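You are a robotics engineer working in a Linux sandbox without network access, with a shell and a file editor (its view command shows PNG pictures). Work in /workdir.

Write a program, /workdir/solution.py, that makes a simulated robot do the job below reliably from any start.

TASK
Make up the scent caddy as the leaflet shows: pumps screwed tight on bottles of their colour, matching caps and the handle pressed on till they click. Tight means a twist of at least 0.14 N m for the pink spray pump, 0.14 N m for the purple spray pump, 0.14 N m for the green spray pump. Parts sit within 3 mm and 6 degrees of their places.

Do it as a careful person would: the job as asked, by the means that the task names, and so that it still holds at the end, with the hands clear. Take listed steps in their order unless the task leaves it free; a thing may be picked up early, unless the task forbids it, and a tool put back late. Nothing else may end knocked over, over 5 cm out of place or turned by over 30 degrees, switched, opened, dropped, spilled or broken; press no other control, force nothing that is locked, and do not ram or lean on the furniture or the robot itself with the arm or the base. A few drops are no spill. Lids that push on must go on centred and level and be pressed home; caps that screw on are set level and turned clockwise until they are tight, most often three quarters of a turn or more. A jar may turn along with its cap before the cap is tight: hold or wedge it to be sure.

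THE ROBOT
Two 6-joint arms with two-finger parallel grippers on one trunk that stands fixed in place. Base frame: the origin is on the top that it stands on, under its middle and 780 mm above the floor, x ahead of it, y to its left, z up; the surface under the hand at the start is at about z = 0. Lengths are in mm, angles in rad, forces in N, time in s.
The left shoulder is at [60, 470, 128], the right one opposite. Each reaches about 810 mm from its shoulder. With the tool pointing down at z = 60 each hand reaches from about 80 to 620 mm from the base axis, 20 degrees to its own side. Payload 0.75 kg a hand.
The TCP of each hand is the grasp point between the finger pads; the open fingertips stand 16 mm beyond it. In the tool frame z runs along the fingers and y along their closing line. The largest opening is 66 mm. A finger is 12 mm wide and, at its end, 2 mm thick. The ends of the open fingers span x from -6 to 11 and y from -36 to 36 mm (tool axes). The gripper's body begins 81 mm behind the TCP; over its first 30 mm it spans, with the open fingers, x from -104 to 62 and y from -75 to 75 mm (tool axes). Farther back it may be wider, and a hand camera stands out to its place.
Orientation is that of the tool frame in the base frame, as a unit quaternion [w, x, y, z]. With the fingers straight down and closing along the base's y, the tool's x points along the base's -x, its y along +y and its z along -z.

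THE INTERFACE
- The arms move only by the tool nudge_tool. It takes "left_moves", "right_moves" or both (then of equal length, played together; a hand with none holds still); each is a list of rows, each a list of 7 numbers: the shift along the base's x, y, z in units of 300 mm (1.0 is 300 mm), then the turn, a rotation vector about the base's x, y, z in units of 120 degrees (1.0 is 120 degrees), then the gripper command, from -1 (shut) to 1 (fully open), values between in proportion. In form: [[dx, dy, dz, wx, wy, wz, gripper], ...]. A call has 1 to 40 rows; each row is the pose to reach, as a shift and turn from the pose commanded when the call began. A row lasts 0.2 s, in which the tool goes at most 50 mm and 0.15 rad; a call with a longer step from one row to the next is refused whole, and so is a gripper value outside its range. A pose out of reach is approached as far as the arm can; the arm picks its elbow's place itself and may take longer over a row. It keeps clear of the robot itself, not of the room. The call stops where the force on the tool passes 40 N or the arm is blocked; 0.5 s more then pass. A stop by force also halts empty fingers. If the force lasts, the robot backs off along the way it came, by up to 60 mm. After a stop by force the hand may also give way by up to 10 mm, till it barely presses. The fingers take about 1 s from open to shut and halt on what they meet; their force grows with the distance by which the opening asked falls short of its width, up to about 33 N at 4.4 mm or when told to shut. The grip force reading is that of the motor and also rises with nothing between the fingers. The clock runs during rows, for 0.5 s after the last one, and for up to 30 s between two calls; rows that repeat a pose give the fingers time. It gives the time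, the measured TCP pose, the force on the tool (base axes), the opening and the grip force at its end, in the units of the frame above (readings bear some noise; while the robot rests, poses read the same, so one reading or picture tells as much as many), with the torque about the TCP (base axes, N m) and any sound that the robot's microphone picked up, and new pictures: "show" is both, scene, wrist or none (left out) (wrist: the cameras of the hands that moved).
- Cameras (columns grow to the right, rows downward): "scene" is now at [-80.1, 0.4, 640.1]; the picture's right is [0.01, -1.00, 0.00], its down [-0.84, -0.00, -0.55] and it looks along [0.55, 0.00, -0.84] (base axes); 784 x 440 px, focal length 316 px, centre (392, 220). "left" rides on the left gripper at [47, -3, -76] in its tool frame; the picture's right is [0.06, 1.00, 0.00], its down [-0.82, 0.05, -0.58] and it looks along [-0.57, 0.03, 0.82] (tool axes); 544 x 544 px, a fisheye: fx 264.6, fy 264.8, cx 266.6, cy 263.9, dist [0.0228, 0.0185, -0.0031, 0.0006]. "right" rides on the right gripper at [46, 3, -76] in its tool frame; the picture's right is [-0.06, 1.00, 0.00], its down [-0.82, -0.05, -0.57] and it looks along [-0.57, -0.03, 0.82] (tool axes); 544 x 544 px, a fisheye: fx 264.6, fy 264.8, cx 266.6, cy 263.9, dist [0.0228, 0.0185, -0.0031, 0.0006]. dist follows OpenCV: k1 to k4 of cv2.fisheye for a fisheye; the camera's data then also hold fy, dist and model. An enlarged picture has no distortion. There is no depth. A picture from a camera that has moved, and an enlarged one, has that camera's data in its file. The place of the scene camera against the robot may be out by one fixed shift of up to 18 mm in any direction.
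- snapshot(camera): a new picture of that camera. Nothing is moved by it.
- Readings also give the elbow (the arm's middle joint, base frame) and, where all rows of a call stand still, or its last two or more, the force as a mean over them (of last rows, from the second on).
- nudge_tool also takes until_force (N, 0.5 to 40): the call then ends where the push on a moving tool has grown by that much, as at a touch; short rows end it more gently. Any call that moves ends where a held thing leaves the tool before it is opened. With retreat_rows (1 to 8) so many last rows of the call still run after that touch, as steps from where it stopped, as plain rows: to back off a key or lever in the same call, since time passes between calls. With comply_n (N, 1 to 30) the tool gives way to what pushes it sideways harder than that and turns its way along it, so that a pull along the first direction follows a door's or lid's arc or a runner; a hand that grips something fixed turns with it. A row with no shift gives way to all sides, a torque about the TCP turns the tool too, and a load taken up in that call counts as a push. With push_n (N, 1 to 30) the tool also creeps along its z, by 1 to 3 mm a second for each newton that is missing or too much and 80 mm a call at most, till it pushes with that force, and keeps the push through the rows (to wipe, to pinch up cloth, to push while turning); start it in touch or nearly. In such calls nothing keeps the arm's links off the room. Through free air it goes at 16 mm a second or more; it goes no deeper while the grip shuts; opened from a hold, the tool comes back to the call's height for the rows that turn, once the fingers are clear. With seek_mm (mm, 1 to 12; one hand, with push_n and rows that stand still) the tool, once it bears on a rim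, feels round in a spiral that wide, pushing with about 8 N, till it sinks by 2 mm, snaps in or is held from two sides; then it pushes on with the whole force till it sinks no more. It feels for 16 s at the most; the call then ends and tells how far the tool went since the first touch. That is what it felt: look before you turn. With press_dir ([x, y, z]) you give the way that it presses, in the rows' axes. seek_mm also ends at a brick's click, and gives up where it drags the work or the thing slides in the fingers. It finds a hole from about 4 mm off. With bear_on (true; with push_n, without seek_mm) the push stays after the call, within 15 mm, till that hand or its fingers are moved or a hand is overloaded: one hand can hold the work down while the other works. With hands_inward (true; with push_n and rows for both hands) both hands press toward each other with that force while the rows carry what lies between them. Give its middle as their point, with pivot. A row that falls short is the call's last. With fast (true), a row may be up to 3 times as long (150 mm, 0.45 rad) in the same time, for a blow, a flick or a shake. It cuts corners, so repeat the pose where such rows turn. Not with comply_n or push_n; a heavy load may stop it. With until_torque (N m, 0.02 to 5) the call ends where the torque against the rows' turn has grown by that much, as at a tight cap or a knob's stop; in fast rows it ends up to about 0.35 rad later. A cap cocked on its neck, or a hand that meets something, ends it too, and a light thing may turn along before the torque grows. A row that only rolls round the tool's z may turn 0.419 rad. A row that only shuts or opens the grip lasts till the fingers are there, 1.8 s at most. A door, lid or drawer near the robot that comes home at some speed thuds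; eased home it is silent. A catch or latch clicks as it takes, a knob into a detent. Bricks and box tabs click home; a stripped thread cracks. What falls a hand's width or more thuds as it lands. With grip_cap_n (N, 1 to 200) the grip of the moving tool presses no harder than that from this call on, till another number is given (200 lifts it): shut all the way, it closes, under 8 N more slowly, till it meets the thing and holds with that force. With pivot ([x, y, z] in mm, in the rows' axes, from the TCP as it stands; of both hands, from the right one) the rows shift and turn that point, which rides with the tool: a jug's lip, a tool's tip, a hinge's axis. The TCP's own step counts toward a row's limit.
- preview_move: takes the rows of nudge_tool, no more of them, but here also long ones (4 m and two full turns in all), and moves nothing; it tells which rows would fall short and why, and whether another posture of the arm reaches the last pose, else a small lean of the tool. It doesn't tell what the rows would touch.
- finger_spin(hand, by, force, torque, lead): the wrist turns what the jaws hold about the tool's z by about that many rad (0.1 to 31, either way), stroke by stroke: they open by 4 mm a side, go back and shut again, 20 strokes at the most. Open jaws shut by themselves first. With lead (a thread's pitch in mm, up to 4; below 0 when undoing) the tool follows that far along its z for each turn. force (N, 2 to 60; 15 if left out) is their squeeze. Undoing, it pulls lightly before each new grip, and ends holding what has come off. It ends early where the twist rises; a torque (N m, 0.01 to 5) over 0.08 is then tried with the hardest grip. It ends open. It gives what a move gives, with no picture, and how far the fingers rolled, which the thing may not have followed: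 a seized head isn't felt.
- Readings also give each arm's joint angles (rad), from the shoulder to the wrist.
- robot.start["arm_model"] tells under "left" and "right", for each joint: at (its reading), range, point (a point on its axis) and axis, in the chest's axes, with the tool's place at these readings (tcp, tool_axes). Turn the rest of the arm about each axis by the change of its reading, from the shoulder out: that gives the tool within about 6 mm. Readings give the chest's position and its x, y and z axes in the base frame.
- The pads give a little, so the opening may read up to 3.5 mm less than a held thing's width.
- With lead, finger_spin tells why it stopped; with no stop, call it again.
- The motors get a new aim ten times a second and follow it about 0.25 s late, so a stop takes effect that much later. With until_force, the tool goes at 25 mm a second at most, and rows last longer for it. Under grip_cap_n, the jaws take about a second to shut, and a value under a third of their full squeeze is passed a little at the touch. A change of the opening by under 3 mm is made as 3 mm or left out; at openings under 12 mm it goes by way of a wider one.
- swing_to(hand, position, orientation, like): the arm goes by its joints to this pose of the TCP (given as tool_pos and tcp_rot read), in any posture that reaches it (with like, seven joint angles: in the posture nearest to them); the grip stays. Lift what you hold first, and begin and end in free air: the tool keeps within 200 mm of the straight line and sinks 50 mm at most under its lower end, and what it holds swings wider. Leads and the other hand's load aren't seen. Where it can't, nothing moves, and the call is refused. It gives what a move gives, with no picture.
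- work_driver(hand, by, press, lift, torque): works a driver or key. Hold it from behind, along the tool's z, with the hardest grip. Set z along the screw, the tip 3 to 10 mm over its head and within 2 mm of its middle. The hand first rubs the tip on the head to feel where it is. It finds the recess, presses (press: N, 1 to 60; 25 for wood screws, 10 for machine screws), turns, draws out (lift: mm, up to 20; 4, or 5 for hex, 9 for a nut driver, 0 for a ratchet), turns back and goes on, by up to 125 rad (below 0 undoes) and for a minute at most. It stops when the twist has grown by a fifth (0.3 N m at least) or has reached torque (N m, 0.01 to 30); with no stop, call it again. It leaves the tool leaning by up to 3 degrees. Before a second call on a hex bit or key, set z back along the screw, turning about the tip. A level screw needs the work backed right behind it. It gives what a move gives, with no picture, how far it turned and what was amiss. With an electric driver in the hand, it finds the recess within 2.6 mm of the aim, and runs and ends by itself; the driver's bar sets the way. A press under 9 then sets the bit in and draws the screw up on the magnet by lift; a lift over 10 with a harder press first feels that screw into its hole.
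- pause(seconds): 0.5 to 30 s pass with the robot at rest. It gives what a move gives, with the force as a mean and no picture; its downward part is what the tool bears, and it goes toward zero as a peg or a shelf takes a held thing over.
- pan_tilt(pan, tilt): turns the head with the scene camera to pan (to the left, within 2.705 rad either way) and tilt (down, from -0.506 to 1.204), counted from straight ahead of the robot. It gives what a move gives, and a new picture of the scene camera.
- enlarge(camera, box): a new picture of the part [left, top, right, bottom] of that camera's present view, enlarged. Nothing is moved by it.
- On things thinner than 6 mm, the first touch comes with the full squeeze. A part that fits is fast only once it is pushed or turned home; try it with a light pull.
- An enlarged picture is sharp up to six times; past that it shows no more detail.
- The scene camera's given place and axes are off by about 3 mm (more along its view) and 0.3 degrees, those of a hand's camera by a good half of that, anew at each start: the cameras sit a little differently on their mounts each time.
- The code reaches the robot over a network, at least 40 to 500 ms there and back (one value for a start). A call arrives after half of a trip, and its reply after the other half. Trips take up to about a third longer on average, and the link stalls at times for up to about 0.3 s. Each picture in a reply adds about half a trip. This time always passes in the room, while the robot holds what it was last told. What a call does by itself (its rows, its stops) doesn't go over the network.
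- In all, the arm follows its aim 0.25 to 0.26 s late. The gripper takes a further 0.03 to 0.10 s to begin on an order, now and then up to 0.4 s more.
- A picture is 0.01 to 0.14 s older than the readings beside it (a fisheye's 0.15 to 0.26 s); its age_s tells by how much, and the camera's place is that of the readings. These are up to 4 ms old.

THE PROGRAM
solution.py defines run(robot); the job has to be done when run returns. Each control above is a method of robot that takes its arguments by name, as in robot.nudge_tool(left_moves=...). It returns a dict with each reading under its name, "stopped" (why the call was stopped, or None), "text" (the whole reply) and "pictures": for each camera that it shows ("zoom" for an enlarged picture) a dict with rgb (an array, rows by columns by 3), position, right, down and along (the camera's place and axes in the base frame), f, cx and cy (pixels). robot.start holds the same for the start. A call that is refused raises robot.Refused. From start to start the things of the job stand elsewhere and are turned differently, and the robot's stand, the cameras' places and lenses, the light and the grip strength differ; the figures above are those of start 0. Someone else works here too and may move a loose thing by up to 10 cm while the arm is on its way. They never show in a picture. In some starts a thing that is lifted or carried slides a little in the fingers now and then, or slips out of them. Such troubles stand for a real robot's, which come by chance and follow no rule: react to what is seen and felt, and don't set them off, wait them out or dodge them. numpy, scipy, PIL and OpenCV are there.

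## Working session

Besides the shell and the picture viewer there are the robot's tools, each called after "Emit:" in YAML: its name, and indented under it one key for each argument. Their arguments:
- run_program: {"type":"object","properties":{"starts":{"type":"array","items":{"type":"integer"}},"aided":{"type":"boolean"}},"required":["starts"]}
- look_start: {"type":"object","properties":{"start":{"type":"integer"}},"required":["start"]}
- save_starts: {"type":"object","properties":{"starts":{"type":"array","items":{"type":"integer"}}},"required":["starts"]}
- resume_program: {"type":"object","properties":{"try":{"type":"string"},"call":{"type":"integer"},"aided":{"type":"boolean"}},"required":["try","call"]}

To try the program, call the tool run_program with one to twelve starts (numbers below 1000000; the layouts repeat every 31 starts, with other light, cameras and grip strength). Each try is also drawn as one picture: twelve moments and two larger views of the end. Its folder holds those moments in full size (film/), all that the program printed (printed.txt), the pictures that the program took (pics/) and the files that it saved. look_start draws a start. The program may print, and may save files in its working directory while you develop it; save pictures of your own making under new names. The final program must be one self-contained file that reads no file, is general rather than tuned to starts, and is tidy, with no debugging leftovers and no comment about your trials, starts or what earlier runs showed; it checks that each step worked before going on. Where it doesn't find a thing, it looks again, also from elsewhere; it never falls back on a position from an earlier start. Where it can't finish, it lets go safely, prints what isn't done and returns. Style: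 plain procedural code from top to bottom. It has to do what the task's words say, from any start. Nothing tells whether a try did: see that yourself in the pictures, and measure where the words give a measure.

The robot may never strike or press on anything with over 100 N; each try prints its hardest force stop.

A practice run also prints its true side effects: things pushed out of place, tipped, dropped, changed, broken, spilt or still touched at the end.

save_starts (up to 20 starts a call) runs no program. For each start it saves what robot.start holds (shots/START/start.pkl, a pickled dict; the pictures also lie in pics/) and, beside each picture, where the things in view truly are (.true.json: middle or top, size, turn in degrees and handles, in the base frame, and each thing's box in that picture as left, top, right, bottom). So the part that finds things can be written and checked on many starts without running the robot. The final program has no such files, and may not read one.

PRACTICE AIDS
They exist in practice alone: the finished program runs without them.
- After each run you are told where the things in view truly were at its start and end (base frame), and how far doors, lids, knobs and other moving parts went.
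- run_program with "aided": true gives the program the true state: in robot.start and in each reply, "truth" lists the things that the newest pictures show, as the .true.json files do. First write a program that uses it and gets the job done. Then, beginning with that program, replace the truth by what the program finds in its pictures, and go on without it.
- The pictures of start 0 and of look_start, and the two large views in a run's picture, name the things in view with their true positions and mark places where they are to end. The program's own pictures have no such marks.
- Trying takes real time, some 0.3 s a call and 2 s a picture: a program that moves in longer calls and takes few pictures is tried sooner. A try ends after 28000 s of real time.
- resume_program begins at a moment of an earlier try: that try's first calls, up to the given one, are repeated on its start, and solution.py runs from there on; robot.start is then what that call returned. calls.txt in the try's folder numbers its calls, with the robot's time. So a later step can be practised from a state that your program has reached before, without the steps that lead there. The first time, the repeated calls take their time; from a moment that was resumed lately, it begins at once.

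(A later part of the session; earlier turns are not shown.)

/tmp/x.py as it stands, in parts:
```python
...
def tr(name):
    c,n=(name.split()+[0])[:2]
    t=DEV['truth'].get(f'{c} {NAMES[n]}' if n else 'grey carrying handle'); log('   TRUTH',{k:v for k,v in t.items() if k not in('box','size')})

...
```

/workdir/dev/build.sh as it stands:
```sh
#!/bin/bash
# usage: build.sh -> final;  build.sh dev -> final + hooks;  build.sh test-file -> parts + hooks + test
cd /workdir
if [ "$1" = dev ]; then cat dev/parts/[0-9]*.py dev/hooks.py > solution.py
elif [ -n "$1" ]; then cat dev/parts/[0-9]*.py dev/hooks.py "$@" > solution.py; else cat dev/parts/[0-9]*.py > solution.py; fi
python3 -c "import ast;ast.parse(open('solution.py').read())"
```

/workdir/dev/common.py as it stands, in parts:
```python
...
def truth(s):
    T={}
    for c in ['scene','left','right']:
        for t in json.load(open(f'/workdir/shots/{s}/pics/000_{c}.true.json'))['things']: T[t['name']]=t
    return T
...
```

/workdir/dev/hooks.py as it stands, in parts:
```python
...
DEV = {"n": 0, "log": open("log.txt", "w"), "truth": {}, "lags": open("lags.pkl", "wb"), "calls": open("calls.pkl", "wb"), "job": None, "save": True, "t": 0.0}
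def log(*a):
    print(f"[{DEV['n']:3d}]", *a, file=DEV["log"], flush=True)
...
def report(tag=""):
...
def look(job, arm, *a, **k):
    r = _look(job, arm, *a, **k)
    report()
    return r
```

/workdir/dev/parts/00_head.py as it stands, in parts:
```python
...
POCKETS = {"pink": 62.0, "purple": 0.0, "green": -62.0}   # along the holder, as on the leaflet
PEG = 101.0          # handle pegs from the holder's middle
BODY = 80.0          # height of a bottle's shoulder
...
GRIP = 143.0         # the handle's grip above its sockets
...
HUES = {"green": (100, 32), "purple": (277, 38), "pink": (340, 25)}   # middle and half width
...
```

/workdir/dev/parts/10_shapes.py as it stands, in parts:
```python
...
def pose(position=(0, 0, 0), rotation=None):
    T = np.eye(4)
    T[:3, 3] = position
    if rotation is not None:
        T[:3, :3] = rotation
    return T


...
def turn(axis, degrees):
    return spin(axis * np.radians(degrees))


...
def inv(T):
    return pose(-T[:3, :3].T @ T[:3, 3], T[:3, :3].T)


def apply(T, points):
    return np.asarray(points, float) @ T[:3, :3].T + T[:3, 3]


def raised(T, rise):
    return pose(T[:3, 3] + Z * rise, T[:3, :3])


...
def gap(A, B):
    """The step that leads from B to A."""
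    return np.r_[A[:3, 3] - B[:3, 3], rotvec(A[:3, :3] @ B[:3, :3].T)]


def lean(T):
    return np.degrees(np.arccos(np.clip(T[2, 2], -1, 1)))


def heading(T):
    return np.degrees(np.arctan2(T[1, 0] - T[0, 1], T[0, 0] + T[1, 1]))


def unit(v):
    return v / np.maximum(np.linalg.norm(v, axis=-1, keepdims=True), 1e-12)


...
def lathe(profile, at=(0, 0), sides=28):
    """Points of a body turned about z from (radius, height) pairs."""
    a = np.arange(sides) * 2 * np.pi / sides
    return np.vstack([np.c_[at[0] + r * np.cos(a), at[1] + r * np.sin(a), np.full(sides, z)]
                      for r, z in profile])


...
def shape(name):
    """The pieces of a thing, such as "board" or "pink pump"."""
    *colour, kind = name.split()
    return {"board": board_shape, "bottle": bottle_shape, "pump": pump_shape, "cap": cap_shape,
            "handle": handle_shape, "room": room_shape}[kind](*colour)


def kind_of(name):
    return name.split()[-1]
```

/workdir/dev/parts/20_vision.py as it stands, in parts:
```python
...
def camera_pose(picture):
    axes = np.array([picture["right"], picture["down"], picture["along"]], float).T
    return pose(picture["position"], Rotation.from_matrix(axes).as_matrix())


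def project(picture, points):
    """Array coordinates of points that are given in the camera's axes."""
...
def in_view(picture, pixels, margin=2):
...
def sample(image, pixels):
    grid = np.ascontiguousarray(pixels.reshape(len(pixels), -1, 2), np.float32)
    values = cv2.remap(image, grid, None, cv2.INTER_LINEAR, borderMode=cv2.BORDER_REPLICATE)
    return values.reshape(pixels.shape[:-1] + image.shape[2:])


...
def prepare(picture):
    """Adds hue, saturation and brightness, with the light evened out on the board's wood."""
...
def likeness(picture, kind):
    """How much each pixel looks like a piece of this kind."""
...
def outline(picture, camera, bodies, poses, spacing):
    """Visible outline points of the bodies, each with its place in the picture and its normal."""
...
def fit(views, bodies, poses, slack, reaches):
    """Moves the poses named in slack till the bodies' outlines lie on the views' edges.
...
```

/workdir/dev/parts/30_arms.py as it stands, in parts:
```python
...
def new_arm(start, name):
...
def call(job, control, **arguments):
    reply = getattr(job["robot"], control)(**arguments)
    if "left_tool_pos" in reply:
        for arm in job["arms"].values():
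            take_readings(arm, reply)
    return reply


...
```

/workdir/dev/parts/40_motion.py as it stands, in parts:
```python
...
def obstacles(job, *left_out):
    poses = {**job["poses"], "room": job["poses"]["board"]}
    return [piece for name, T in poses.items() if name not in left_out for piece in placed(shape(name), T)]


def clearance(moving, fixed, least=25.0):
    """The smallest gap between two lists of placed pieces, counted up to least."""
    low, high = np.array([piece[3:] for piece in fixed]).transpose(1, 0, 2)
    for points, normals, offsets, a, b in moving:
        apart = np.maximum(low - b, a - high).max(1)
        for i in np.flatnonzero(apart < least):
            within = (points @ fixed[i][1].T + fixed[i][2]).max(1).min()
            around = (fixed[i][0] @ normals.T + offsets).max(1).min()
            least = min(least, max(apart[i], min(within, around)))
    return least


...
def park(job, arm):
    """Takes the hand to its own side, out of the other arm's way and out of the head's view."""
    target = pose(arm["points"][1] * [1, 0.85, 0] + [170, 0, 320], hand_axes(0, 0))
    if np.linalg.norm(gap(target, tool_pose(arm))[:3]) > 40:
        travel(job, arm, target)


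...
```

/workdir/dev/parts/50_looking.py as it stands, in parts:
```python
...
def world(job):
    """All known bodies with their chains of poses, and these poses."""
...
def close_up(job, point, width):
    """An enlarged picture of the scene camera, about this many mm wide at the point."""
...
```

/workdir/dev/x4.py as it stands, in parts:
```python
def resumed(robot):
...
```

```bash
cd /workdir && dev/lg 018_start0 '.' 'zzzz' 200 | grep -v " fit \| t=.*-> .* w [0-9.]* $"
```

```text
[ 8] err [ -0.9 0.3 -38.4 -0.4 0. 0.8]
[ 11] err [ -1.7 0.6 -23.9 -0.2 0.3 0.4]
[ 14] err [ 1.2 -0.9 -13.2 0.1 -0. -0. ]
[ 17] err [-0.2 -0.3 -3.5 0. 0.1 0.1]
[ 20] err [-0.1 0.5 -0.8 -0.1 0.3 0.1]
[ 20] TRUTH {[335, -81, 126], 'yaw': -84, 'tilt': 0, [113, 139]}
[ 20] tau [ 0. 47.9 30.1 0.4 0.2 0. ] dx [ -2.1 -1.6 -12.7 -1.4 1.2 -0. ]
[ 21] PRESS 6 lag [-4.1 19.3 2.2 3.4 1.8 -1.3] F [2.49, 4, 12.49] tau [ -0.5 -58.4 -48.5 -0.6 -8.7 0.7]
[ 22] TRUTH {[335, -81, 126], 'yaw': -84, 'tilt': 1, [113, 139]}
[ 23] PRESS 10 lag [-1.6 28.6 1.7 -2. 4.7 1.2] F [2.44, 4.11, 14.98] tau [ -0.3 -70.2 -54.4 0.6 -8.8 0.3]
[ 24] TRUTH {[334, -81, 126], 'yaw': -84, 'tilt': 1, [112, 139]}
[ 25] t=960 right [-0.7 -0.3 -5. -0.5 0.5 -0. ] -> [336.6 -81.5 154.5] F [-0.8 -0.9 16.1] w 0.0 {'heard': 'snap'}
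[ 25] PRESS 14 lag [ 0.6 35. 3.5 -0.3 6.3 3.5] F [-0.51, 0.17, 16.13] tau [ 0.5 -76.8 -45.1 -0.1 2.8 0.1]
[ 26] TRUTH {[335, -82, 125], 'yaw': -84, 'tilt': 1, [112, 138]}
[ 27] PRESS 18 lag [ 2. 39.6 13.6 -2.6 -3.7 4.8] F [-3.05, -4.44, 17.89] tau [ -2.7 -88.9 -42.9 -0.9 10.4 -0.1]
[ 28] TRUTH {[334, -81, 125], 'yaw': -84, 'tilt': 0, [112, 138]}
[ 29] PRESS 22 lag [-0.3 48.6 14.2 -2.1 5.4 2.5] F [2.7, 4.31, 26.69] tau [ 4.5 -126.2 -88.5 1. -6.1 0.2]
[ 30] TRUTH {[334, -81, 125], 'yaw': -84, 'tilt': 0, [112, 138]}
[ 31] PRESS 26 lag [ 0.3 53.9 22.8 -0.4 2.4 3.2] F [1.75, 1.85, 28.27] tau [ -5.2 -135.9 -92.3 -2.7 -5.1 -0.4]
[ 32] TRUTH {[334, -81, 125], 'yaw': -84, 'tilt': 0, [112, 138]}
[ 33] PRESS 30 lag [-0.1 62.3 26.1 -0.8 5.4 2.7] F [2.28, 3.09, 33.22] tau [ -0.3 -159.2 -108.6 -0.9 -6.3 0.2]
[ 34] TRUTH {[334, -81, 125], 'yaw': -84, 'tilt': 0, [111, 138]}
[ 35] t=973 right [-1.1 -1. -4.9 -0.5 0.5 -0. ] -> [335.3 -81.1 155.6] F [-2.1 -2.5 0.1] w 0.2 {'stopped': 'stopped in row 6 (right hand): the force on the tool passed its limit at 40 N (the readings 
[ 35] text: stops so far: 1, the hardest at 40 N | stopped in row 6 (right hand): the force on the tool passed its limit at 40 N (the readings are from after the stop); the commanded pose is now the m
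[ 35] PRESS 34 lag [-1.2 0.7 -1. 0.1 0.6 0.1] F [4.86, 7.65, 38.94] tau [ 1.7 -1.8 6.4 1.1 6. -0.5]
[ 36] TRUTH {[333, -80, 125], 'yaw': -84, 'tilt': 1, [112, 139]}
[ 37] t=976 right [ 3. 0.5 -1.7 -0.3 -0.6 -0.2] -> [339. -81.1 155.5] F [-4.4 -7. -3.1] w 0.0 {'stops so far': '1, the hardest at 40 N'}
[ 37] PRESS 0 lag [ 2.9 -0.6 4.3 -6.1 -5.5 1.7] F [-5.01, -7.44, -1.5] tau [-2.1 11.6 26.6 -0.4 15.5 -0.2]
[ 38] TRUTH {[336, -80, 125], 'yaw': -84, 'tilt': 1, [112, 139]}
[ 39] t=978 right [ 0.6 0.9 45.6 0.3 -0.2 -0.4] -> [339.9 -79.7 195.4] F [-4.2 -6. -3.2] w 0.0 {'stops so far': '1, the hardest at 40 N'}
[ 40] t=983 right [-111.6 -325.1 125.5 0.2 -0.2 -58.1] -> [ 230.5 -399.4 331.1] F [2.5 1.9 3. ] w 0.0 {'stops so far': '1, the hardest at 40 N'}
[ 41] t=985 left [0. 0. 0. 0. 0. 0.] {'grip_cap_n': 200} -> [223.8 400.2 335. ] F [ 0.9 -2.1 -0.2] w 0.0 {'stops so far': '1, the hardest at 40 N'}
[ 42] t=989 left [ 111.9 -365.4 -144.6 2. 0.7 -55.5] -> [337.5 42.8 183.8] F [-7.6 11.6 -4. ] w 0.0 {'stops so far': '1, the hardest at 40 N'}
[ 44] err [ -0.3 -0.7 -29.9 -0.9 -0.1 0.3]
[ 45] t=992 left [ 0.1 2.7 6.9 -2.4 -1. 1. ] -> [338.2 36.5 184.2] F [ 8. -12.5 3.7] w 0.0 {'stops so far': '1, the hardest at 40 N'}
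[ 47] err [ -0.9 3.1 -29. 1.1 0.6 0.3]
[ 48] t=995 left [ 1.7 4.5 -16.3 1. 0.4 0.5] -> [337.2 39.2 171.4] F [ 4.8 -8.3 2.4] w 0.0 {'stops so far': '1, the hardest at 40 N'}
[ 50] err [ 0. 0.5 -16.1 0.4 0.4 0.3]
[ 51] t=999 left [ 0.4 0.1 -16.2 0.8 0.8 0.3] -> [338.1 40.8 161.3] F [ 1.8 -3.2 3.2] w 0.0 {'stops so far': '1, the hardest at 40 N'}
[ 53] err [-1.1 -0.9 -6.2 0.1 0.2 -0.4]
[ 54] t=1002 left [ -4. -3.1 -11.9 0.6 0.4 -1.2] -> [338.4 40.3 158.2] F [ 0.9 -0.4 10.6] w 0.0 {'stops so far': '1, the hardest at 40 N'}
[ 56] err [-1.4 -1.3 -3.3 0.2 0.2 0. ]
[ 56] TRUTH {[335, 41, 126], 'yaw': 123, 'tilt': 0, [113, 139]}
[ 56] tau [ 0. 51.5 30.2 0.1 0.2 0. ] dx [ -1.3 1.7 -14. 1.6 1.1 -0. ]
[ 57] t=1005 left [-0.8 1.2 -8.2 0.9 0.6 -0. ] -> [338.9 40.7 158.2] F [-0.5 3.4 14.5] w 0.0 {'stops so far': '1, the hardest at 40 N'}
[ 57] PRESS 6 lag [ 7.1 6.9 7.2 9.3 -2.8 -1.7] F [-2.12, 4.54, 13.08] tau [ -7.2 -73.8 -36.1 -2.3 7.6 -0.2]
[ 58] TRUTH {[335, 42, 126], 'yaw': 123, 'tilt': 2, [112, 139]}
[ 59] t=1008 left [-1.2 -0. -5.6 0.6 0.4 0. ] -> [339. 40.6 157.9] F [ 2.5 -0.8 19. ] w 0.0 {'stops so far': '1, the hardest at 40 N'}
[ 59] PRESS 10 lag [ 9. 16.2 9.9 9.7 -0.5 0.3] F [1.72, -0.05, 18.59] tau [ -8.6 -93.9 -57.9 -3.7 -1. 0.1]
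[ 60] TRUTH {[335, 42, 126], 'yaw': 123, 'tilt': 3, [112, 139]}
[ 61] t=1010 left [-0.8 1. -5.5 0.6 0.4 0. ] -> [338.2 40.4 157.1] F [-3.8 8.2 18.1] w 0.0 {'heard': 'snap', 'stops so far': '1, the hardest at 40 N'}
[ 61] PRESS 14 lag [ 7.1 19. 20.8 6. -6. 0.3] F [-2.88, 6.56, 18.71] tau [ -6.8 -94.8 -36.6 -2.4 18.3 0.2]
[ 62] TRUTH {[335, 42, 125], 'yaw': 123, 'tilt': 0, [112, 138]}
[ 63] t=1013 left [ 0.6 1.1 -5.5 0.6 0.4 0. ] -> [338.1 40.3 157.1] F [-4.9 6.7 19.7] w 0.0 {'stops so far': '1, the hardest at 40 N'}
[ 63] PRESS 18 lag [ 4.7 26.9 25.4 6.2 -9.2 -2. ] F [-3.56, 6.87, 19.91] tau [ 1.8 -103.7 -43.6 0.6 16. 0.5]
[ 64] TRUTH {[335, 42, 125], 'yaw': 123, 'tilt': 0, [112, 138]}
[ 65] t=1015 left [-0.5 1.1 -5.5 0.6 0.4 0. ] -> [338.2 40.3 157.1] F [ 0.3 0.6 28. ] w 0.0 {'stops so far': '1, the hardest at 40 N'}
[ 65] PRESS 22 lag [ 4.3 34.7 30.7 6.4 -9.1 -2.4] F [0.3, 1.02, 27.88] tau [ -3.1 -141.2 -80.8 -1.4 3.2 0.1]
[ 66] TRUTH {[335, 42, 125], 'yaw': 123, 'tilt': 0, [112, 138]}
[ 67] t=1018 left [-0.9 1. -5.5 0.6 0.4 0. ] -> [338.2 40.3 157. ] F [-0.5 1.9 28.8] w 0.0 {'stops so far': '1, the hardest at 40 N'}
[ 67] PRESS 26 lag [ 4.5 41.1 38.7 6.7 -9.1 -2.2] F [-1.34, 3.47, 29.36] tau [ -3.6 -146.2 -80.7 -1.1 5.8 0.4]
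[ 68] TRUTH {[335, 42, 125], 'yaw': 123, 'tilt': 0, [112, 138]}
[ 69] t=1020 left [-0.7 1.1 -5.4 0.6 0.4 0. ] -> [338.2 40.2 157. ] F [ 3.5 -2.4 38. ] w 0.0 {'stops so far': '1, the hardest at 40 N'}
[ 69] PRESS 30 lag [ 6.5 48.8 44. 6. -9. -2.2] F [2.64, -2.19, 37.27] tau [ -8.7 -190.5 -118.2 -3.5 -4.4 0.3]
[ 70] TRUTH {[335, 42, 125], 'yaw': 123, 'tilt': 0, [112, 138]}
[ 71] t=1022 left [-0.7 1.3 -5.4 0.6 0.4 0. ] -> [338.9 39.3 157.9] F [ 3.8 -7. 5.6] w 0.5 {'stopped': 'stopped in row 3 (left hand): the force on the tool passed its limit at 41 N (the readings are f
[ 71] text: stops so far: 2, the hardest at 41 N | stopped in row 3 (left hand): the force on the tool passed its limit at 41 N (the readings are from after the stop); the commanded pose is now the me
[ 71] PRESS 34 lag [-1. 1.1 -2.6 1.9 1.9 -2.8] F None tau [ 3.2 -25.5 -31. 0.9 -14.7 0.1]
[ 72] TRUTH {[337, 43, 126], 'yaw': 124, 'tilt': 1, [112, 139]}
[ 73] t=1025 left [-4.1 -2. 2.4 -0.4 -0.1 -0.4] -> [335.8 38.1 157.6] F [ 6.8 -9.1 4.6] w 0.0 {'stops so far': '2, the hardest at 41 N'}
[ 73] PRESS 0 lag [ 2.1 -1.8 -7.8 1.9 5. -1.7] F [2.59, -2.96, 2.05] tau [ -3.5 -19.7 -34.8 -1.1 -21.6 -0.3]
[ 74] TRUTH {[335, 42, 125], 'yaw': 123, 'tilt': 0, [112, 138]}
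[ 75] t=1027 left [ 1.1 -2. 44. -0.6 -0.4 0. ] -> [336. 37.7 204.7] F [-7.7 12.9 -6.1] w 0.0 {'stops so far': '2, the hardest at 41 N'}
```

```bash
cd /workdir
ls runs/010_start2/pics runs/010_start12/pics | head -40; ls runs/010_start2; tail -30 runs/010_start2/solution.py
```

```text
runs/010_start12/pics:
000_left.json
000_left.png
000_right.json
000_right.png
000_scene.json
000_scene.png
004_scene.json
004_scene.png
005_zoom.json
005_zoom.png
009_right.json
009_right.png
010_zoom.json
010_zoom.png

runs/010_start2/pics:
000_left.json
000_left.png
000_right.json
000_right.png
000_scene.json
000_scene.png
004_scene.json
004_scene.png
005_zoom.json
005_zoom.png
009_right.json
009_right.png
010_zoom.json
010_zoom.png
calls.txt
film
film.png
pics
printed.txt
solution.py
    """One short move toward the target, with an allowance for the joints' friction."""
    J = forward(arm, arm["q"])[1]
    wanted = np.linalg.solve(J, gap(target, tool_pose(arm)))
    allowance = (np.sign(wanted) * PLAY - arm["play"]) * ramp(abs(wanted), 0.001, 0.004)
    step = J @ (gain * wanted + job.get("k", 0.7) * allowance)
    count = int(max(np.linalg.norm(step[:3]) / 4, np.linalg.norm(step[3:]) / 0.03)) + 1
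    return nudge(job, arm, np.linspace(0, 1, min(count, 30) + 1)[1:, None] * step, **options)

def grasp_axes(yaw,tilt): return turn(Z,yaw)@turn(Y,-tilt)@np.diag([-1.,1,-1])
def run(robot):
    import pickle
    s=robot.start; job={'robot':robot,'arms':{h:new_arm(s,h) for h in('left','right')}}
    L,R=job['arms']['left'],job['arms']['right']
    def far(arm,T):
        g=gap(T,tool_pose(arm)); n=int(max(np.linalg.norm(g[:3])/30,np.linalg.norm(g[3:])/.12))+1
        return nudge(job,arm,np.r_[np.linspace(0,1,n+1)[1:],1,1][:,None]*g)
    far(L,pose([200,400,300],grasp_axes(0,0)))
    far(R,pose([200,-400,330],grasp_axes(0,0)))
    r=robot.pan_tilt(pan=0,tilt=.95)
    p=r['pictures']['scene']
    t=[t for t in r['truth'] if 'cap' in t['name'] and t['tilt']>45][0]
    print(t)
    u=project(p,apply(inv(camera_pose(p)),t['centre']))
    r=robot.enlarge(camera='scene',box=[u[0]-65,u[1]-37,u[0]+65,u[1]+37])
    c=np.array(t['centre'])
    far(R,pose(c+[0,50,150],grasp_axes(-90,0)))
    far(R,pose(c+[0,20,60],grasp_axes(-90,0)))
    r=robot.snapshot(camera='right');p=r['pictures']['right']
    u=project(p,apply(inv(camera_pose(p)),t['centre']))
    r=robot.enlarge(camera='right',box=[u[0]-70,u[1]-70,u[0]+70,u[1]+70])
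```

```bash
cd /workdir && python3 - <<'E'
import cv2,numpy as np
rows=[]
for s in (2,12):
    a=cv2.imread(f'runs/010_start{s}/pics/004_scene.png'); b=cv2.imread(f'runs/010_start{s}/pics/005_zoom.png'); c=cv2.imread(f'runs/010_start{s}/pics/010_zoom.png')
    rows.append(np.hstack([a,b[:,200:584],cv2.resize(c,(440,440))]))
cv2.imwrite('/tmp/v.png',np.vstack(rows))
E
```

```text
(no output)
```

View /tmp/v.png

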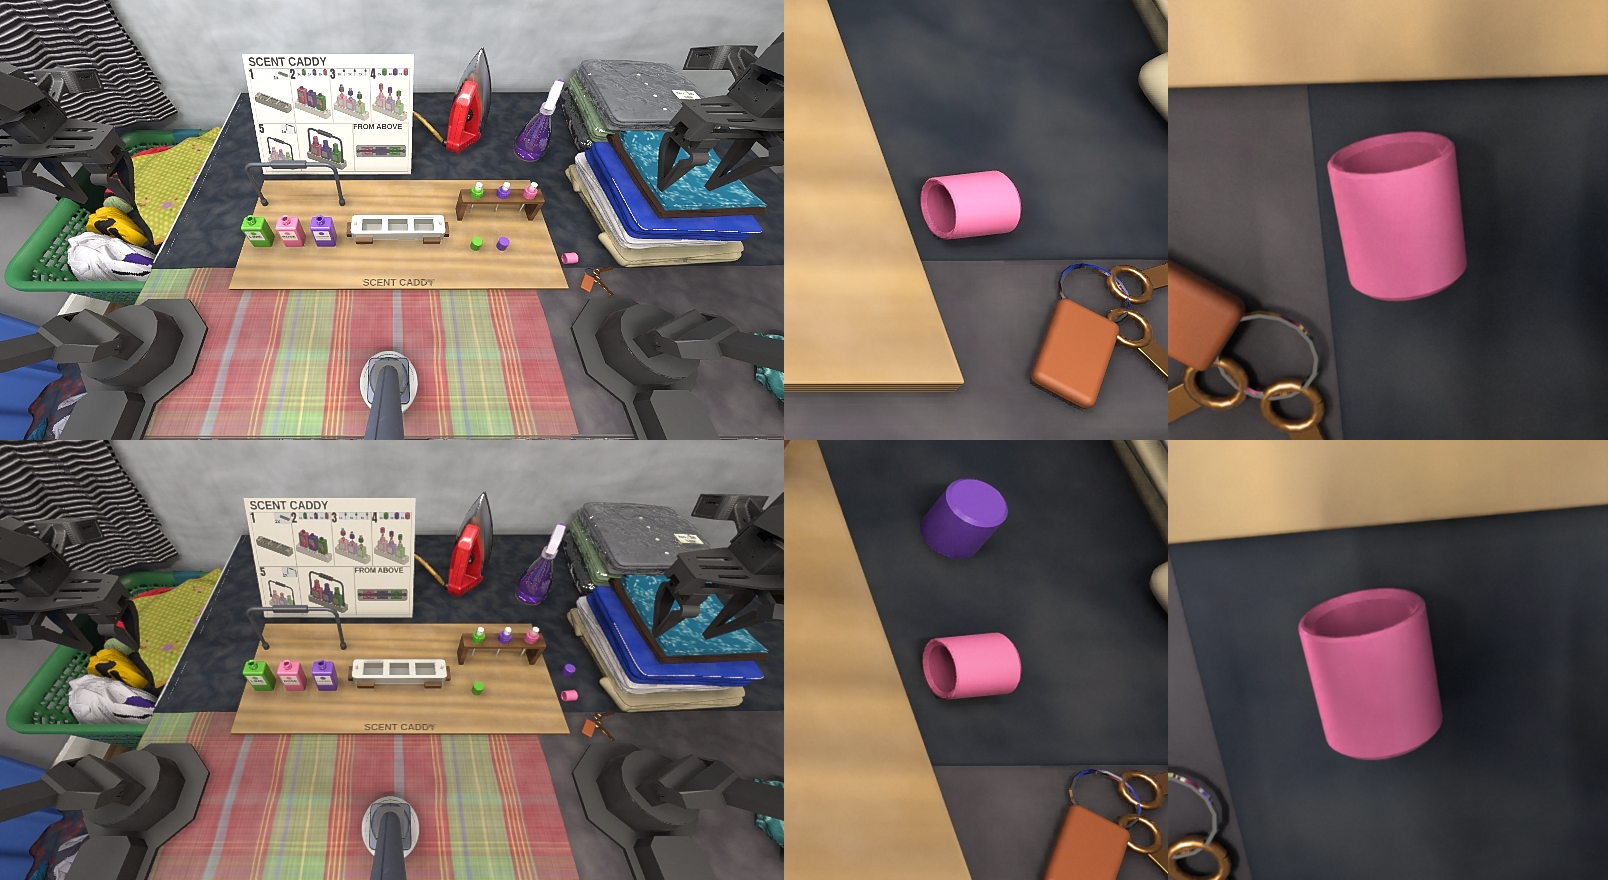

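```bash
cd /workdir && cat > /tmp/a.py <<'E'
exec(open('/workdir/dev/common.py').read())
for s in range(31):
    T=truth(s); h=np.array(T['white bottle holder']['centre'])*[1,1,0]
    print(s,int(h[1]),*[f"{c[:2]} {(np.array(T[c+' dust cap']['centre'])-h).astype(int)} {'L%d'%T[c+' dust cap']['yaw'] if T[c+' dust cap']['tilt']>45 else 't%d'%T[c+' dust cap']['tilt'] if T[c+' dust cap']['tilt'] else ''}" for c in('pink','purple') if abs(T[c+' dust cap']['centre'][0]-290)+(T[c+' dust cap']['centre'][1]-h[1]<-320)>0],end=' | ')
E
python3 /tmp/a.py | sed 's/  */ /g'
```

```text
0 -20 pi [ 17 -363 22] | 1 -20 pi [ -99 -399 12] L2 pu [ -20 -369 22] | 2 -20 pi [ -78 -395 12] L2 | 3 -20 pi [ -22 -396 12] L3 pu [ 24 -406 13] | 4 -20 pu [ -47 -385 13] | 5 -20 pi [ -20 -388 12] L3 | 6 -20 pu [ -74 -397 13] | 7 -20 | 8 -20 pu [ -26 -393 13] | 9 30 pi [ 13 -368 22] pu [ -42 -398 13] | 10 -20 | 11 -20 pi [-100 -364 22] | 12 -20 pi [ -59 -398 12] L-179 pu [ 10 -417 13] | 13 30 pi [ -32 -362 22] | 14 -20 pi [-106 -395 12] L180 pu [ -44 -410 13] | 15 -20 pi [ -95 -398 12] L7 pu [ 18 -363 22] | 16 -20 pi [ -36 -366 22] | 17 -20 pi [ -99 -392 12] L3 pu [ 23 -418 13] | 18 -20 pi [ -94 -368 22] pu [ -28 -398 13] | 19 -20 pi [-115 -395 12] L-177 pu [ -43 -398 13] | 20 -20 pu [ -8 -392 13] | 21 30 pu [ -50 -397 12] L-180 | 22 -20 pi [ 9 -392 12] L-1 | 23 -20 pu [ 8 -397 12] L5 | 24 -20 pu [ -38 -387 13] | 25 -20 pi [ -20 -366 22] | 26 -20 pi [ -94 -398 12] L12 | 27 30 pi [ -18 -367 22] | 28 -20 pi [ -35 -363 22] | 29 -20 pu [ -47 -392 12] L-2 | 30 -20 pu [ -23 -400 13] | 
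```

```bash
cd /workdir && cat > dev/parts/55_finding.py <<'E'


# ---------------------------------------------------------------- finding things

def turn_head(job, pan, tilt):
    job["scene"] = prepare(call(job, "pan_tilt", pan=pan, tilt=tilt)["pictures"]["scene"])
    job["head"] = camera_pose(job["scene"])


def wooden_rectangle(picture, camera):
    """The pose at which the board's top best covers the wood in the picture."""
    grid = np.stack(np.meshgrid(np.arange(0, 800, 5), np.arange(-700, 700, 5), [TOP], indexing="ij"), -1)[:, :, 0]
    pixels = project(picture, apply(inv(camera), grid))
    wood = sample(likeness(picture, "wood"), pixels) * in_view(picture, pixels) - 0.4
    around, options = np.mgrid[-425:430:5, -425:430:5].transpose(1, 2, 0), []
    for yaw in range(-90, 90, 3):
        inside = np.all(abs(around @ turn(Z, yaw)[:2, :2]) < BOARD / 2, -1)
        scores = cv2.filter2D(wood, -1, inside.astype(float), borderType=cv2.BORDER_CONSTANT)
        options.append((scores.max(), yaw, grid.reshape(-1, 3)[scores.argmax()].tolist()))
    _, yaw, middle = max(options)
    return pose(middle, turn(Z, yaw))


def find_board(job):
    """Measures the board and the head's camera against each other; tells whether that worked."""
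    top, fits = wooden_rectangle(job["scene"], job["head"]), []
    bodies = {"board": (shape("board"), ["board"])}
    slack = {"head": [0.1, 0.1, 12, 0.4, 0.4, 0.1], "board": [15, 15, 0.01, 0.01, 0.01, 3]}
    for yaw in (0, 180):
        poses = {"head": job["head"], "board": top @ pose(rotation=turn(Z, yaw)) @ pose([-10, 0, -TOP])}
        fits.append(fit([(job["scene"], ["head"])], bodies, poses, slack, (12, 8, 5, 3, 3)))
    poses = max(fits, key=lambda result: result["share"]["board"])["poses"]
    views = [(close_up(job, apply(poses["board"], [10, y, 30]), 500), ["head"]) for y in (-200, 200)]
    result = fit(views, bodies, poses, slack, (12, 6, 3, 3))
    if result["share"]["board"] < 0.55:
        return False
    shift = result["poses"]["board"] @ inv(job["poses"].get("board", np.eye(4)))
    job["poses"] = {**{name: shift @ T for name, T in job["poses"].items()}, "board": result["poses"]["board"]}
    job["head"] = result["poses"]["head"]
    return True


def stances(name):
    """The ways in which the thing rests on the board, or a pump in the rack; upright comes first."""
    leans = {"bottle": [(X, 90), (X, -90), (Y, 90), (Y, -90)], "handle": [(Y, 90)]}.get(kind_of(name), [(X, 90)])
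    points = np.vstack([piece["points"] for piece in shape(name)])
    fallen = [pose(rotation=turn(axis, angle)) for axis, angle in leans]
    return [pose(Z * (RACK if kind_of(name) == "pump" else TOP)),
            *(raised(T, TOP - apply(T, points)[:, 2].min()) for T in fallen)]


def without_known(job, name, picture, camera):
    """The picture with the other known things of this one's colour blanked out."""
    colour = shape(name)[0]["kind"]
    free = np.ones(picture["rgb"].shape[:2], np.uint8)
    for other, T in job["poses"].items():
        for piece in shape(other):
            if other != name and piece["kind"] == colour:
                corners = project(picture, apply(inv(camera) @ T, piece["points"]))
                cv2.fillConvexPoly(free, cv2.convexHull(corners.round().astype(np.int32)), 0)
    like = likeness(picture, colour) * cv2.erode(free, np.ones((3, 3)))
    return {**picture, "maps": {**picture["maps"], colour: like}}


def contrast(picture, camera, name, T, shifts):
    """For each shift of the thing and each point of its outline, how well its colour ends there."""
    marks = outline(picture, camera, {name: (shape(name), [T])}, {}, 4)
    pixels = project(picture, apply(inv(camera), apply(T, marks["local"])[:, None] + shifts))
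    result = np.zeros(pixels.shape[:2])
    for kind in set(marks["kind"]):
        rows, like = marks["kind"] == kind, likeness(picture, kind)
        side = 2 * marks["normal"][rows, None]
        result[rows] = sample(like, pixels[rows] - side) - sample(like, pixels[rows] + side)
    return result.T


def candidates(job, name, picture, camera, stance):
    """Poses of the thing in this stance that suit the picture, the best first."""
    like, board = likeness(picture, shape(name)[0]["kind"]), job["poses"]["board"]
    anchor = apply(stance, ANCHOR[kind_of(name)])
    grid = apply(board, np.stack(np.meshgrid(np.arange(-260, 200, 3), np.arange(-490, 490, 3), [anchor[2]]), -1))
    pixels = project(picture, apply(inv(camera), grid))
    spots = grid[(sample(like - cv2.blur(like, (81, 81)), pixels) > 0.35) & in_view(picture, pixels)]
    size = max(np.linalg.norm((apply(stance, piece["points"]) - anchor)[:, :2], axis=1).max() for piece in shape(name))
    yaws = np.linspace(0, 360, 1 if size < 14 else int(0.6 * size), endpoint=False)
    cells, found = np.round(spots[:, :2] / 120), []
    for cell in np.unique(cells, axis=0):
        group = spots[np.all(cells == cell, 1)]
        middle = group.mean(0)
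        for yaw in yaws:
            T = pose(middle, board[:3, :3] @ turn(Z, yaw)) @ pose(-anchor) @ stance
            scores = np.sum(contrast(picture, camera, name, T, group - middle) - 0.25, 1)
            found.append((scores.max(), pose(group[scores.argmax()] - middle) @ T))
    best = []
    for score, T in sorted(found, key=lambda option: -option[0]):
        if score > 0 and len(best) < 3 and all(np.linalg.norm(gap(T, B) / [20, 20, 20, 0.5, 0.5, 0.5]) > 1 for B in best):
            best.append(T)
    return [grounded(job, name, T, camera) for T in best]


def grounded(job, name, T, camera):
    """A pose at the board's height, slid down the line of sight to the table if it is beside the board."""
    middle = apply(T, shape(name)[0]["centre"])
    if np.all(abs(apply(inv(job["poses"]["board"]), middle)[:2] - [10, 0]) < BOARD / 2 + 2):
        return T
    ray = middle - camera[:3, 3]
    return pose(-ray * TOP / ray[2]) @ T


def right_way_round(picture, camera, T):
    """A cap's pose or its reverse: a closed end is evenly lit, an open one is shaded inside."""
    reverse = T @ pose([0, 0, CAP], turn(X, 180))
    open_to_view, closed_to_view = (T, reverse) if apply(inv(T), camera[:3, 3])[2] < CAP / 2 else (reverse, T)
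    disc = project(picture, apply(inv(camera) @ open_to_view, lathe([(3, 0), (5, 0), (7, 0)])))
    shades = np.log(sample(picture["hsv"][2], disc) + 10)
    job_note = (np.std(shades), unit(apply(inv(open_to_view), camera[:3, 3]))[2])
    globals().get("log", print)("   end", np.array(job_note) * 100)
    return open_to_view if np.std(shades) > 0.04 else closed_to_view


def confirm(job, name, options, view=None):
    """Fits each pose to the view, or to a close-up of it, and keeps the best if it is good enough."""
    best, zooms = (0, None), {}
    for T in options:
        middle = apply(T, shape(name)[0]["centre"] if name != "handle" else Z * GRIP / 2)
        key = next((spot for spot in zooms if np.linalg.norm(middle - spot) < 30), tuple(middle))
        if key not in zooms:
            zooms[key] = view or (close_up(job, middle, 450 if name == "handle" else 280), job["head"])
        picture, camera = zooms[key]
        picture = without_known(job, name, picture, camera)
        bodies, poses = world(job)
        bodies[name], poses[name] = (shape(name), [name]), T
        result = fit([(picture, [camera])], bodies, poses, {name: [5, 5, 0.3, 0.3, 0.3, 10]}, (16, 10, 6, 3, 3))
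        T, share = result["poses"][name], result["share"][name]
        clear = contrast(picture, camera, name, T, np.zeros((1, 3)))[0]
        score = np.sum(clear + share - 0.8) if len(clear) > 20 and share > 0.4 and clear.mean() > 0.2 else 0
        globals().get("log", print)("   try", name, T[:3, 3], f"lean {lean(T):.0f} n {len(clear)} share {share:.2f} clear {clear.mean():.2f} score {score:.0f}")
        if score > best[0]:
            best = (score, right_way_round(picture, camera, T) if kind_of(name) == "cap" else T)
    if best[1] is not None:
        job["poses"][name] = best[1]
    return best[1] is not None


def search(job, name, picture, camera, close):
    """Looks for the thing all over one picture: upright first, then fallen."""
    blanked, ways = without_known(job, name, picture, camera), stances(name)
    for group in [ways] if kind_of(name) == "cap" else [ways[:1], ways[1:]]:
        options = [T for stance in group for T in candidates(job, name, blanked, camera, stance)]
        if confirm(job, name, options, (picture, camera) if close else None):
            return True
    return False
E
python3 - <<'E'
s=open('/workdir/dev/parts/00_head.py').read()
s=s.replace('''PEG = 101.0 ''','''BOARD = np.array([320.0, 740.0])
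TOP = 9.0            # the board's top
RACK = 85.0          # the rack's top
CAP = 26.0           # height of a cap
PEG = 101.0 ''')
s+='''ANCHOR = {"bottle": (0, 0, 85), "pump": (0, 0, 8), "cap": (0, 0, 13), "handle": (0, PEG, 10)}   # points that show\n'''
open('/workdir/dev/parts/00_head.py','w').write(s)
s=open('/workdir/dev/parts/40_motion.py').read()
s=s.replace('''    poses = {**job["poses"], "room": job["poses"]["board"]}
''','''    poses = {**job["poses"], "room": job["poses"]["board"]} if job["poses"] else {}
''').replace("low, high = np.array([piece[3:] for piece in fixed]).transpose(1, 0, 2)","low, high = np.reshape([piece[3:] for piece in fixed], (-1, 2, 3)).transpose(1, 0, 2)")
open('/workdir/dev/parts/40_motion.py','w').write(s)
E
cat > dev/x5.py <<'E'
NAMES={"bottle":"scent bottle","pump":"spray pump","cap":"dust cap"}
def run(robot):
    s=robot.start; job={'robot':robot,'arms':{h:new_arm(s,h) for h in('left','right')},'poses':{}}; DEV['job']=job
    for arm in job['arms'].values(): park(job,arm)
    turn_head(job,0,.95); t=time.process_time()
    log('BOARD',find_board(job),job['poses']['board'][:3,3],heading(job['poses']['board']),time.process_time()-t); report()
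    B=job['poses']['board']; view=close_up(job,apply(B,[0,0,40]),1100)
    h=np.array(DEV['truth']['white bottle holder']['centre'])*[1,1,0]
    for name in [f'{c} {k}' for k in('bottle','pump','cap') for c in HUES]+['handle']:
        t=time.process_time(); ok=search(job,name,view,job['head'],False)
        c,n=(name.split()+[0])[:2]; tr=DEV['truth'].get(f'{c} {NAMES[n]}' if n else 'grey carrying handle')
        if ok:
            T=inv(B)@job['poses'][name]; mid=apply(T,[0,0,{'bottle':48,'pump':-14,'cap':13,'handle':75}[kind_of(name)]])
            log('FOUND',name,mid-(tr['centre']-h),'axis',T[:3,2],'tilt',tr['tilt'],f'yaw {heading(T):.0f} cpu {time.process_time()-t:.1f}')
        else: log('MISSED',name)
    for arm in job['arms'].values(): look(job,arm,reaches=(40,30,20,12,6,3,3)); look(job,arm)
    print('\n'*3000)
E
dev/build.sh dev/x5.py
```

```text
(no output)
```

Emit:
run_program:
  starts: [3,9,21]
  aided: true

```text
start 3: the program ran to its end; ended at 34 s after 26 calls; force stops 0; side effects: none; picture: runs/019_start3/film.png
truly, at the start (base frame, mm): pink scent bottle middle [305.0, 225.0, 57.0], turned -90.0 degrees; purple scent bottle middle [305.0, 150.0, 57.0], turned -90.0 degrees; green scent bottle middle [305.0, 300.0, 57.0], turned -90.0 degrees; pink spray pump middle [385.0, -327.0, 71.0], turned -90.0 degrees; purple spray pump middle [385.0, -265.0, 71.0], turned -90.0 degrees; green spray pump middle [385.0, -203.0, 71.0], turned -90.0 degrees; pink dust cap middle [313.0, -416.0, 12.0], turned 3.0 degrees; purple dust cap middle [359.0, -426.0, 13.0], turned 17.0 degrees; green dust cap middle [290.0, -203.0, 22.0], turned -90.0 degrees; grey carrying handle middle [420.0, 225.0, 84.0], turned -90.0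 degrees; white bottle holder middle [335.0, -20.0, 31.0], turned -90.0 degrees; scent sprayer board middle [345.0, -20.0, 43.0], turned -90.0 degrees; spray head middle [624.0, -415.0, 111.0], turned 152.0 degrees; bunch of keys middle [207.0, -444.0, 4.0], turned -90.0 degrees; heat dial middle [674.0, -214.0, 101.0], turned to 0.0 degrees (shut 0.0, open 270.0); right brass key middle [231.0, -481.0, 2.0], turned to -60.0 degrees (shut -60.0, open 60.0)
truly, at the end (base frame, mm): pink scent bottle middle [305.0, 225.0, 57.0], turned -90.0 degrees; purple scent bottle middle [305.0, 150.0, 57.0], turned -90.0 degrees; green scent bottle middle [305.0, 300.0, 57.0], turned -90.0 degrees; pink spray pump middle [385.0, -327.0, 71.0], turned -90.0 degrees; purple spray pump middle [385.0, -265.0, 71.0], turned -90.0 degrees; green spray pump middle [385.0, -203.0, 71.0], turned -90.0 degrees; pink dust cap middle [313.0, -416.0, 12.0], turned 3.0 degrees; purple dust cap middle [359.0, -426.0, 13.0], turned 17.0 degrees; green dust cap middle [290.0, -203.0, 22.0], turned -90.0 degrees; grey carrying handle middle [420.0, 225.0, 84.0], turned -90.0 degrees; bunch of keys middle [207.0, -444.0, 4.0], turned -90.0 degrees; left brass key middle [200.0, -468.0, 2.0], turned to -60.0 degrees (shut -60.0, open 60.0); right brass key middle [231.0, -481.0, 2.0], turned to -60.0 degrees (shut -60.0, open 60.0); folded blue jersey middle [405.0, -648.0, 93.0], turned -91.0 degrees; folded brown cloth middle [427.0, -675.0, 119.0], its own corners [[293.0, -564.0, 117.0], [295.0, -570.0, 119.0], [299.0, -571.0, 121.0], [306.0, -567.0, 122.0]], 27% lying open; folded teal batik headscarf middle [429.0, -684.0, 126.0], its own corners [[308.0, -580.0, 125.0], [309.0, -586.0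, 126.0], [314.0, -586.0, 128.0], [320.0, -583.0, 129.0]], 27% lying open
truly, parts that move: heat dial turns from 0 (shut) to 270 (open) degrees: 0 at the start, 0 to 0 on the way, 0 at the end; right brass key turns from -60 (shut) to 60 (open) degrees: -60 at the start, -60 to -60 on the way, -60 at the end; left brass key turns from -60 (shut) to 60 (open) degrees: -60 at the start, -60 to -60 on the way, -60 at the end

start 9: the program ran to its end; ended at 39 s after 25 calls; force stops 0; side effects: none; picture: runs/019_start9/film.png
truly, at the start (base frame, mm): pink scent bottle middle [305.0, 275.0, 57.0], turned -90.0 degrees; purple scent bottle middle [305.0, 200.0, 57.0], turned -90.0 degrees; green scent bottle middle [305.0, 350.0, 57.0], turned -90.0 degrees; pink spray pump middle [385.0, -277.0, 71.0], turned -90.0 degrees; purple spray pump middle [385.0, -215.0, 71.0], turned -90.0 degrees; green spray pump middle [385.0, -153.0, 71.0], turned -90.0 degrees; pink dust cap middle [348.0, -338.0, 22.0], turned 138.0 degrees; purple dust cap middle [293.0, -368.0, 13.0], turned -67.0 degrees; green dust cap middle [290.0, -153.0, 22.0], turned -90.0 degrees; grey carrying handle middle [420.0, 275.0, 84.0], turned -90.0 degrees; white bottle holder middle [335.0, 30.0, 31.0], turned -90.0 degrees; scent sprayer board middle [345.0, 30.0, 43.0], turned -90.0 degrees; leaflet middle [630.0, 200.0, 133.0], turned -90.0 degrees; spray head middle [624.0, -365.0, 111.0], turned 152.0 degrees; heat dial middle [674.0, -164.0, 101.0], turned to 0.0 degrees (shut 0.0, open 270.0); bunch of keys middle [207.0, -394.0, 4.0], turned -90.0 degrees
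truly, at the end (base frame, mm): pink scent bottle middle [305.0, 275.0, 57.0], turned -90.0 degrees; purple scent bottle middle [305.0, 200.0, 57.0], turned -90.0 degrees; green scent bottle middle [305.0, 350.0, 57.0], turned -90.0 degrees; pink spray pump middle [385.0, -277.0, 71.0], turned -90.0 degrees; purple spray pump middle [385.0, -215.0, 71.0], turned -90.0 degrees; green spray pump middle [385.0, -153.0, 71.0], turned -90.0 degrees; pink dust cap middle [348.0, -338.0, 22.0], turned 138.0 degrees; purple dust cap middle [293.0, -368.0, 13.0], turned -67.0 degrees; green dust cap middle [290.0, -153.0, 22.0], turned -90.0 degrees; grey carrying handle middle [420.0, 275.0, 84.0], turned -90.0 degrees; bunch of keys middle [207.0, -394.0, 4.0], turned -90.0 degrees; right brass key middle [231.0, -431.0, 2.0], turned to -60.0 degrees (shut -60.0, open 60.0); left brass key middle [200.0, -418.0, 2.0], turned to -60.0 degrees (shut -60.0, open 60.0); folded blue jersey middle [405.0, -598.0, 93.0], turned -91.0 degrees; folded brown cloth middle [427.0, -625.0, 119.0], its own corners [[293.0, -514.0, 117.0], [295.0, -520.0, 119.0], [299.0, -521.0, 121.0], [306.0, -517.0, 122.0]], 27% lying open; folded teal batik headscarf middle [429.0, -634.0, 126.0], its own corners [[308.0, -530.0, 125.0], [309.0, -536.0, 126.0], [314.0, -536.0, 128.0], [320.0, -533.0, 129.0]], 27% lying open
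truly, parts that move: heat dial turns from 0 (shut) to 270 (open) degrees: 0 at the start, 0 to 0 on the way, 0 at the end; right brass key turns from -60 (shut) to 60 (open) degrees: -60 at the start, -60 to -60 on the way, -60 at the end; left brass key turns from -60 (shut) to 60 (open) degrees: -60 at the start, -60 to -60 on the way, -60 at the end

start 21: the program ran to its end; ended at 35 s after 26 calls; force stops 0; side effects: none; picture: runs/019_start21/film.png
truly, at the start (base frame, mm): pink scent bottle middle [305.0, 275.0, 57.0], turned -90.0 degrees; purple scent bottle middle [305.0, 200.0, 57.0], turned -90.0 degrees; green scent bottle middle [305.0, 350.0, 57.0], turned -90.0 degrees; pink spray pump middle [385.0, -277.0, 71.0], turned -90.0 degrees; purple spray pump middle [385.0, -215.0, 71.0], turned -90.0 degrees; green spray pump middle [385.0, -153.0, 71.0], turned -90.0 degrees; pink dust cap middle [290.0, -277.0, 22.0], turned -90.0 degrees; purple dust cap middle [285.0, -367.0, 12.0], turned -180.0 degrees; green dust cap middle [290.0, -153.0, 22.0], turned -90.0 degrees; grey carrying handle middle [420.0, 275.0, 84.0], turned -90.0 degrees; white bottle holder middle [335.0, 30.0, 31.0], turned -90.0 degrees; scent sprayer board middle [345.0, 30.0, 43.0], turned -90.0 degrees; leaflet middle [630.0, 200.0, 133.0], turned -90.0 degrees; bunch of keys middle [207.0, -394.0, 4.0], turned -90.0 degrees; spray head middle [624.0, -365.0, 111.0], turned 152.0 degrees; heat dial middle [674.0, -164.0, 101.0], turned to 0.0 degrees (shut 0.0, open 270.0)
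truly, at the end (base frame, mm): pink scent bottle middle [305.0, 275.0, 57.0], turned -90.0 degrees; purple scent bottle middle [305.0, 200.0, 57.0], turned -90.0 degrees; green scent bottle middle [305.0, 350.0, 57.0], turned -90.0 degrees; pink spray pump middle [385.0, -277.0, 71.0], turned -90.0 degrees; purple spray pump middle [385.0, -215.0, 71.0], turned -90.0 degrees; green spray pump middle [385.0, -153.0, 71.0], turned -90.0 degrees; pink dust cap middle [290.0, -277.0, 22.0], turned -90.0 degrees; purple dust cap middle [285.0, -367.0, 12.0], turned -180.0 degrees; green dust cap middle [290.0, -153.0, 22.0], turned -90.0 degrees; grey carrying handle middle [420.0, 275.0, 84.0], turned -90.0 degrees; bunch of keys middle [207.0, -394.0, 4.0], turned -90.0 degrees; right brass key middle [231.0, -431.0, 2.0], turned to -60.0 degrees (shut -60.0, open 60.0); left brass key middle [200.0, -418.0, 2.0], turned to -60.0 degrees (shut -60.0, open 60.0); folded blue jersey middle [405.0, -598.0, 93.0], turned -91.0 degrees; folded brown cloth middle [427.0, -625.0, 119.0], its own corners [[293.0, -514.0, 117.0], [295.0, -520.0, 119.0], [299.0, -521.0, 121.0], [306.0, -517.0, 122.0]], 27% lying open; folded teal batik headscarf middle [429.0, -634.0, 126.0], its own corners [[308.0, -530.0, 125.0], [309.0, -536.0, 126.0], [314.0, -536.0, 128.0], [320.0, -533.0, 129.0]], 27% lying open
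truly, parts that move: heat dial turns from 0 (shut) to 270 (open) degrees: 0 at the start, 0 to 0 on the way, 0 at the end; left brass key turns from -60 (shut) to 60 (open) degrees: -60 at the start, -60 to -60 on the way, -60 at the end; right brass key turns from -60 (shut) to 60 (open) degrees: -60 at the start, -60 to -60 on the way, -60 at the end
```

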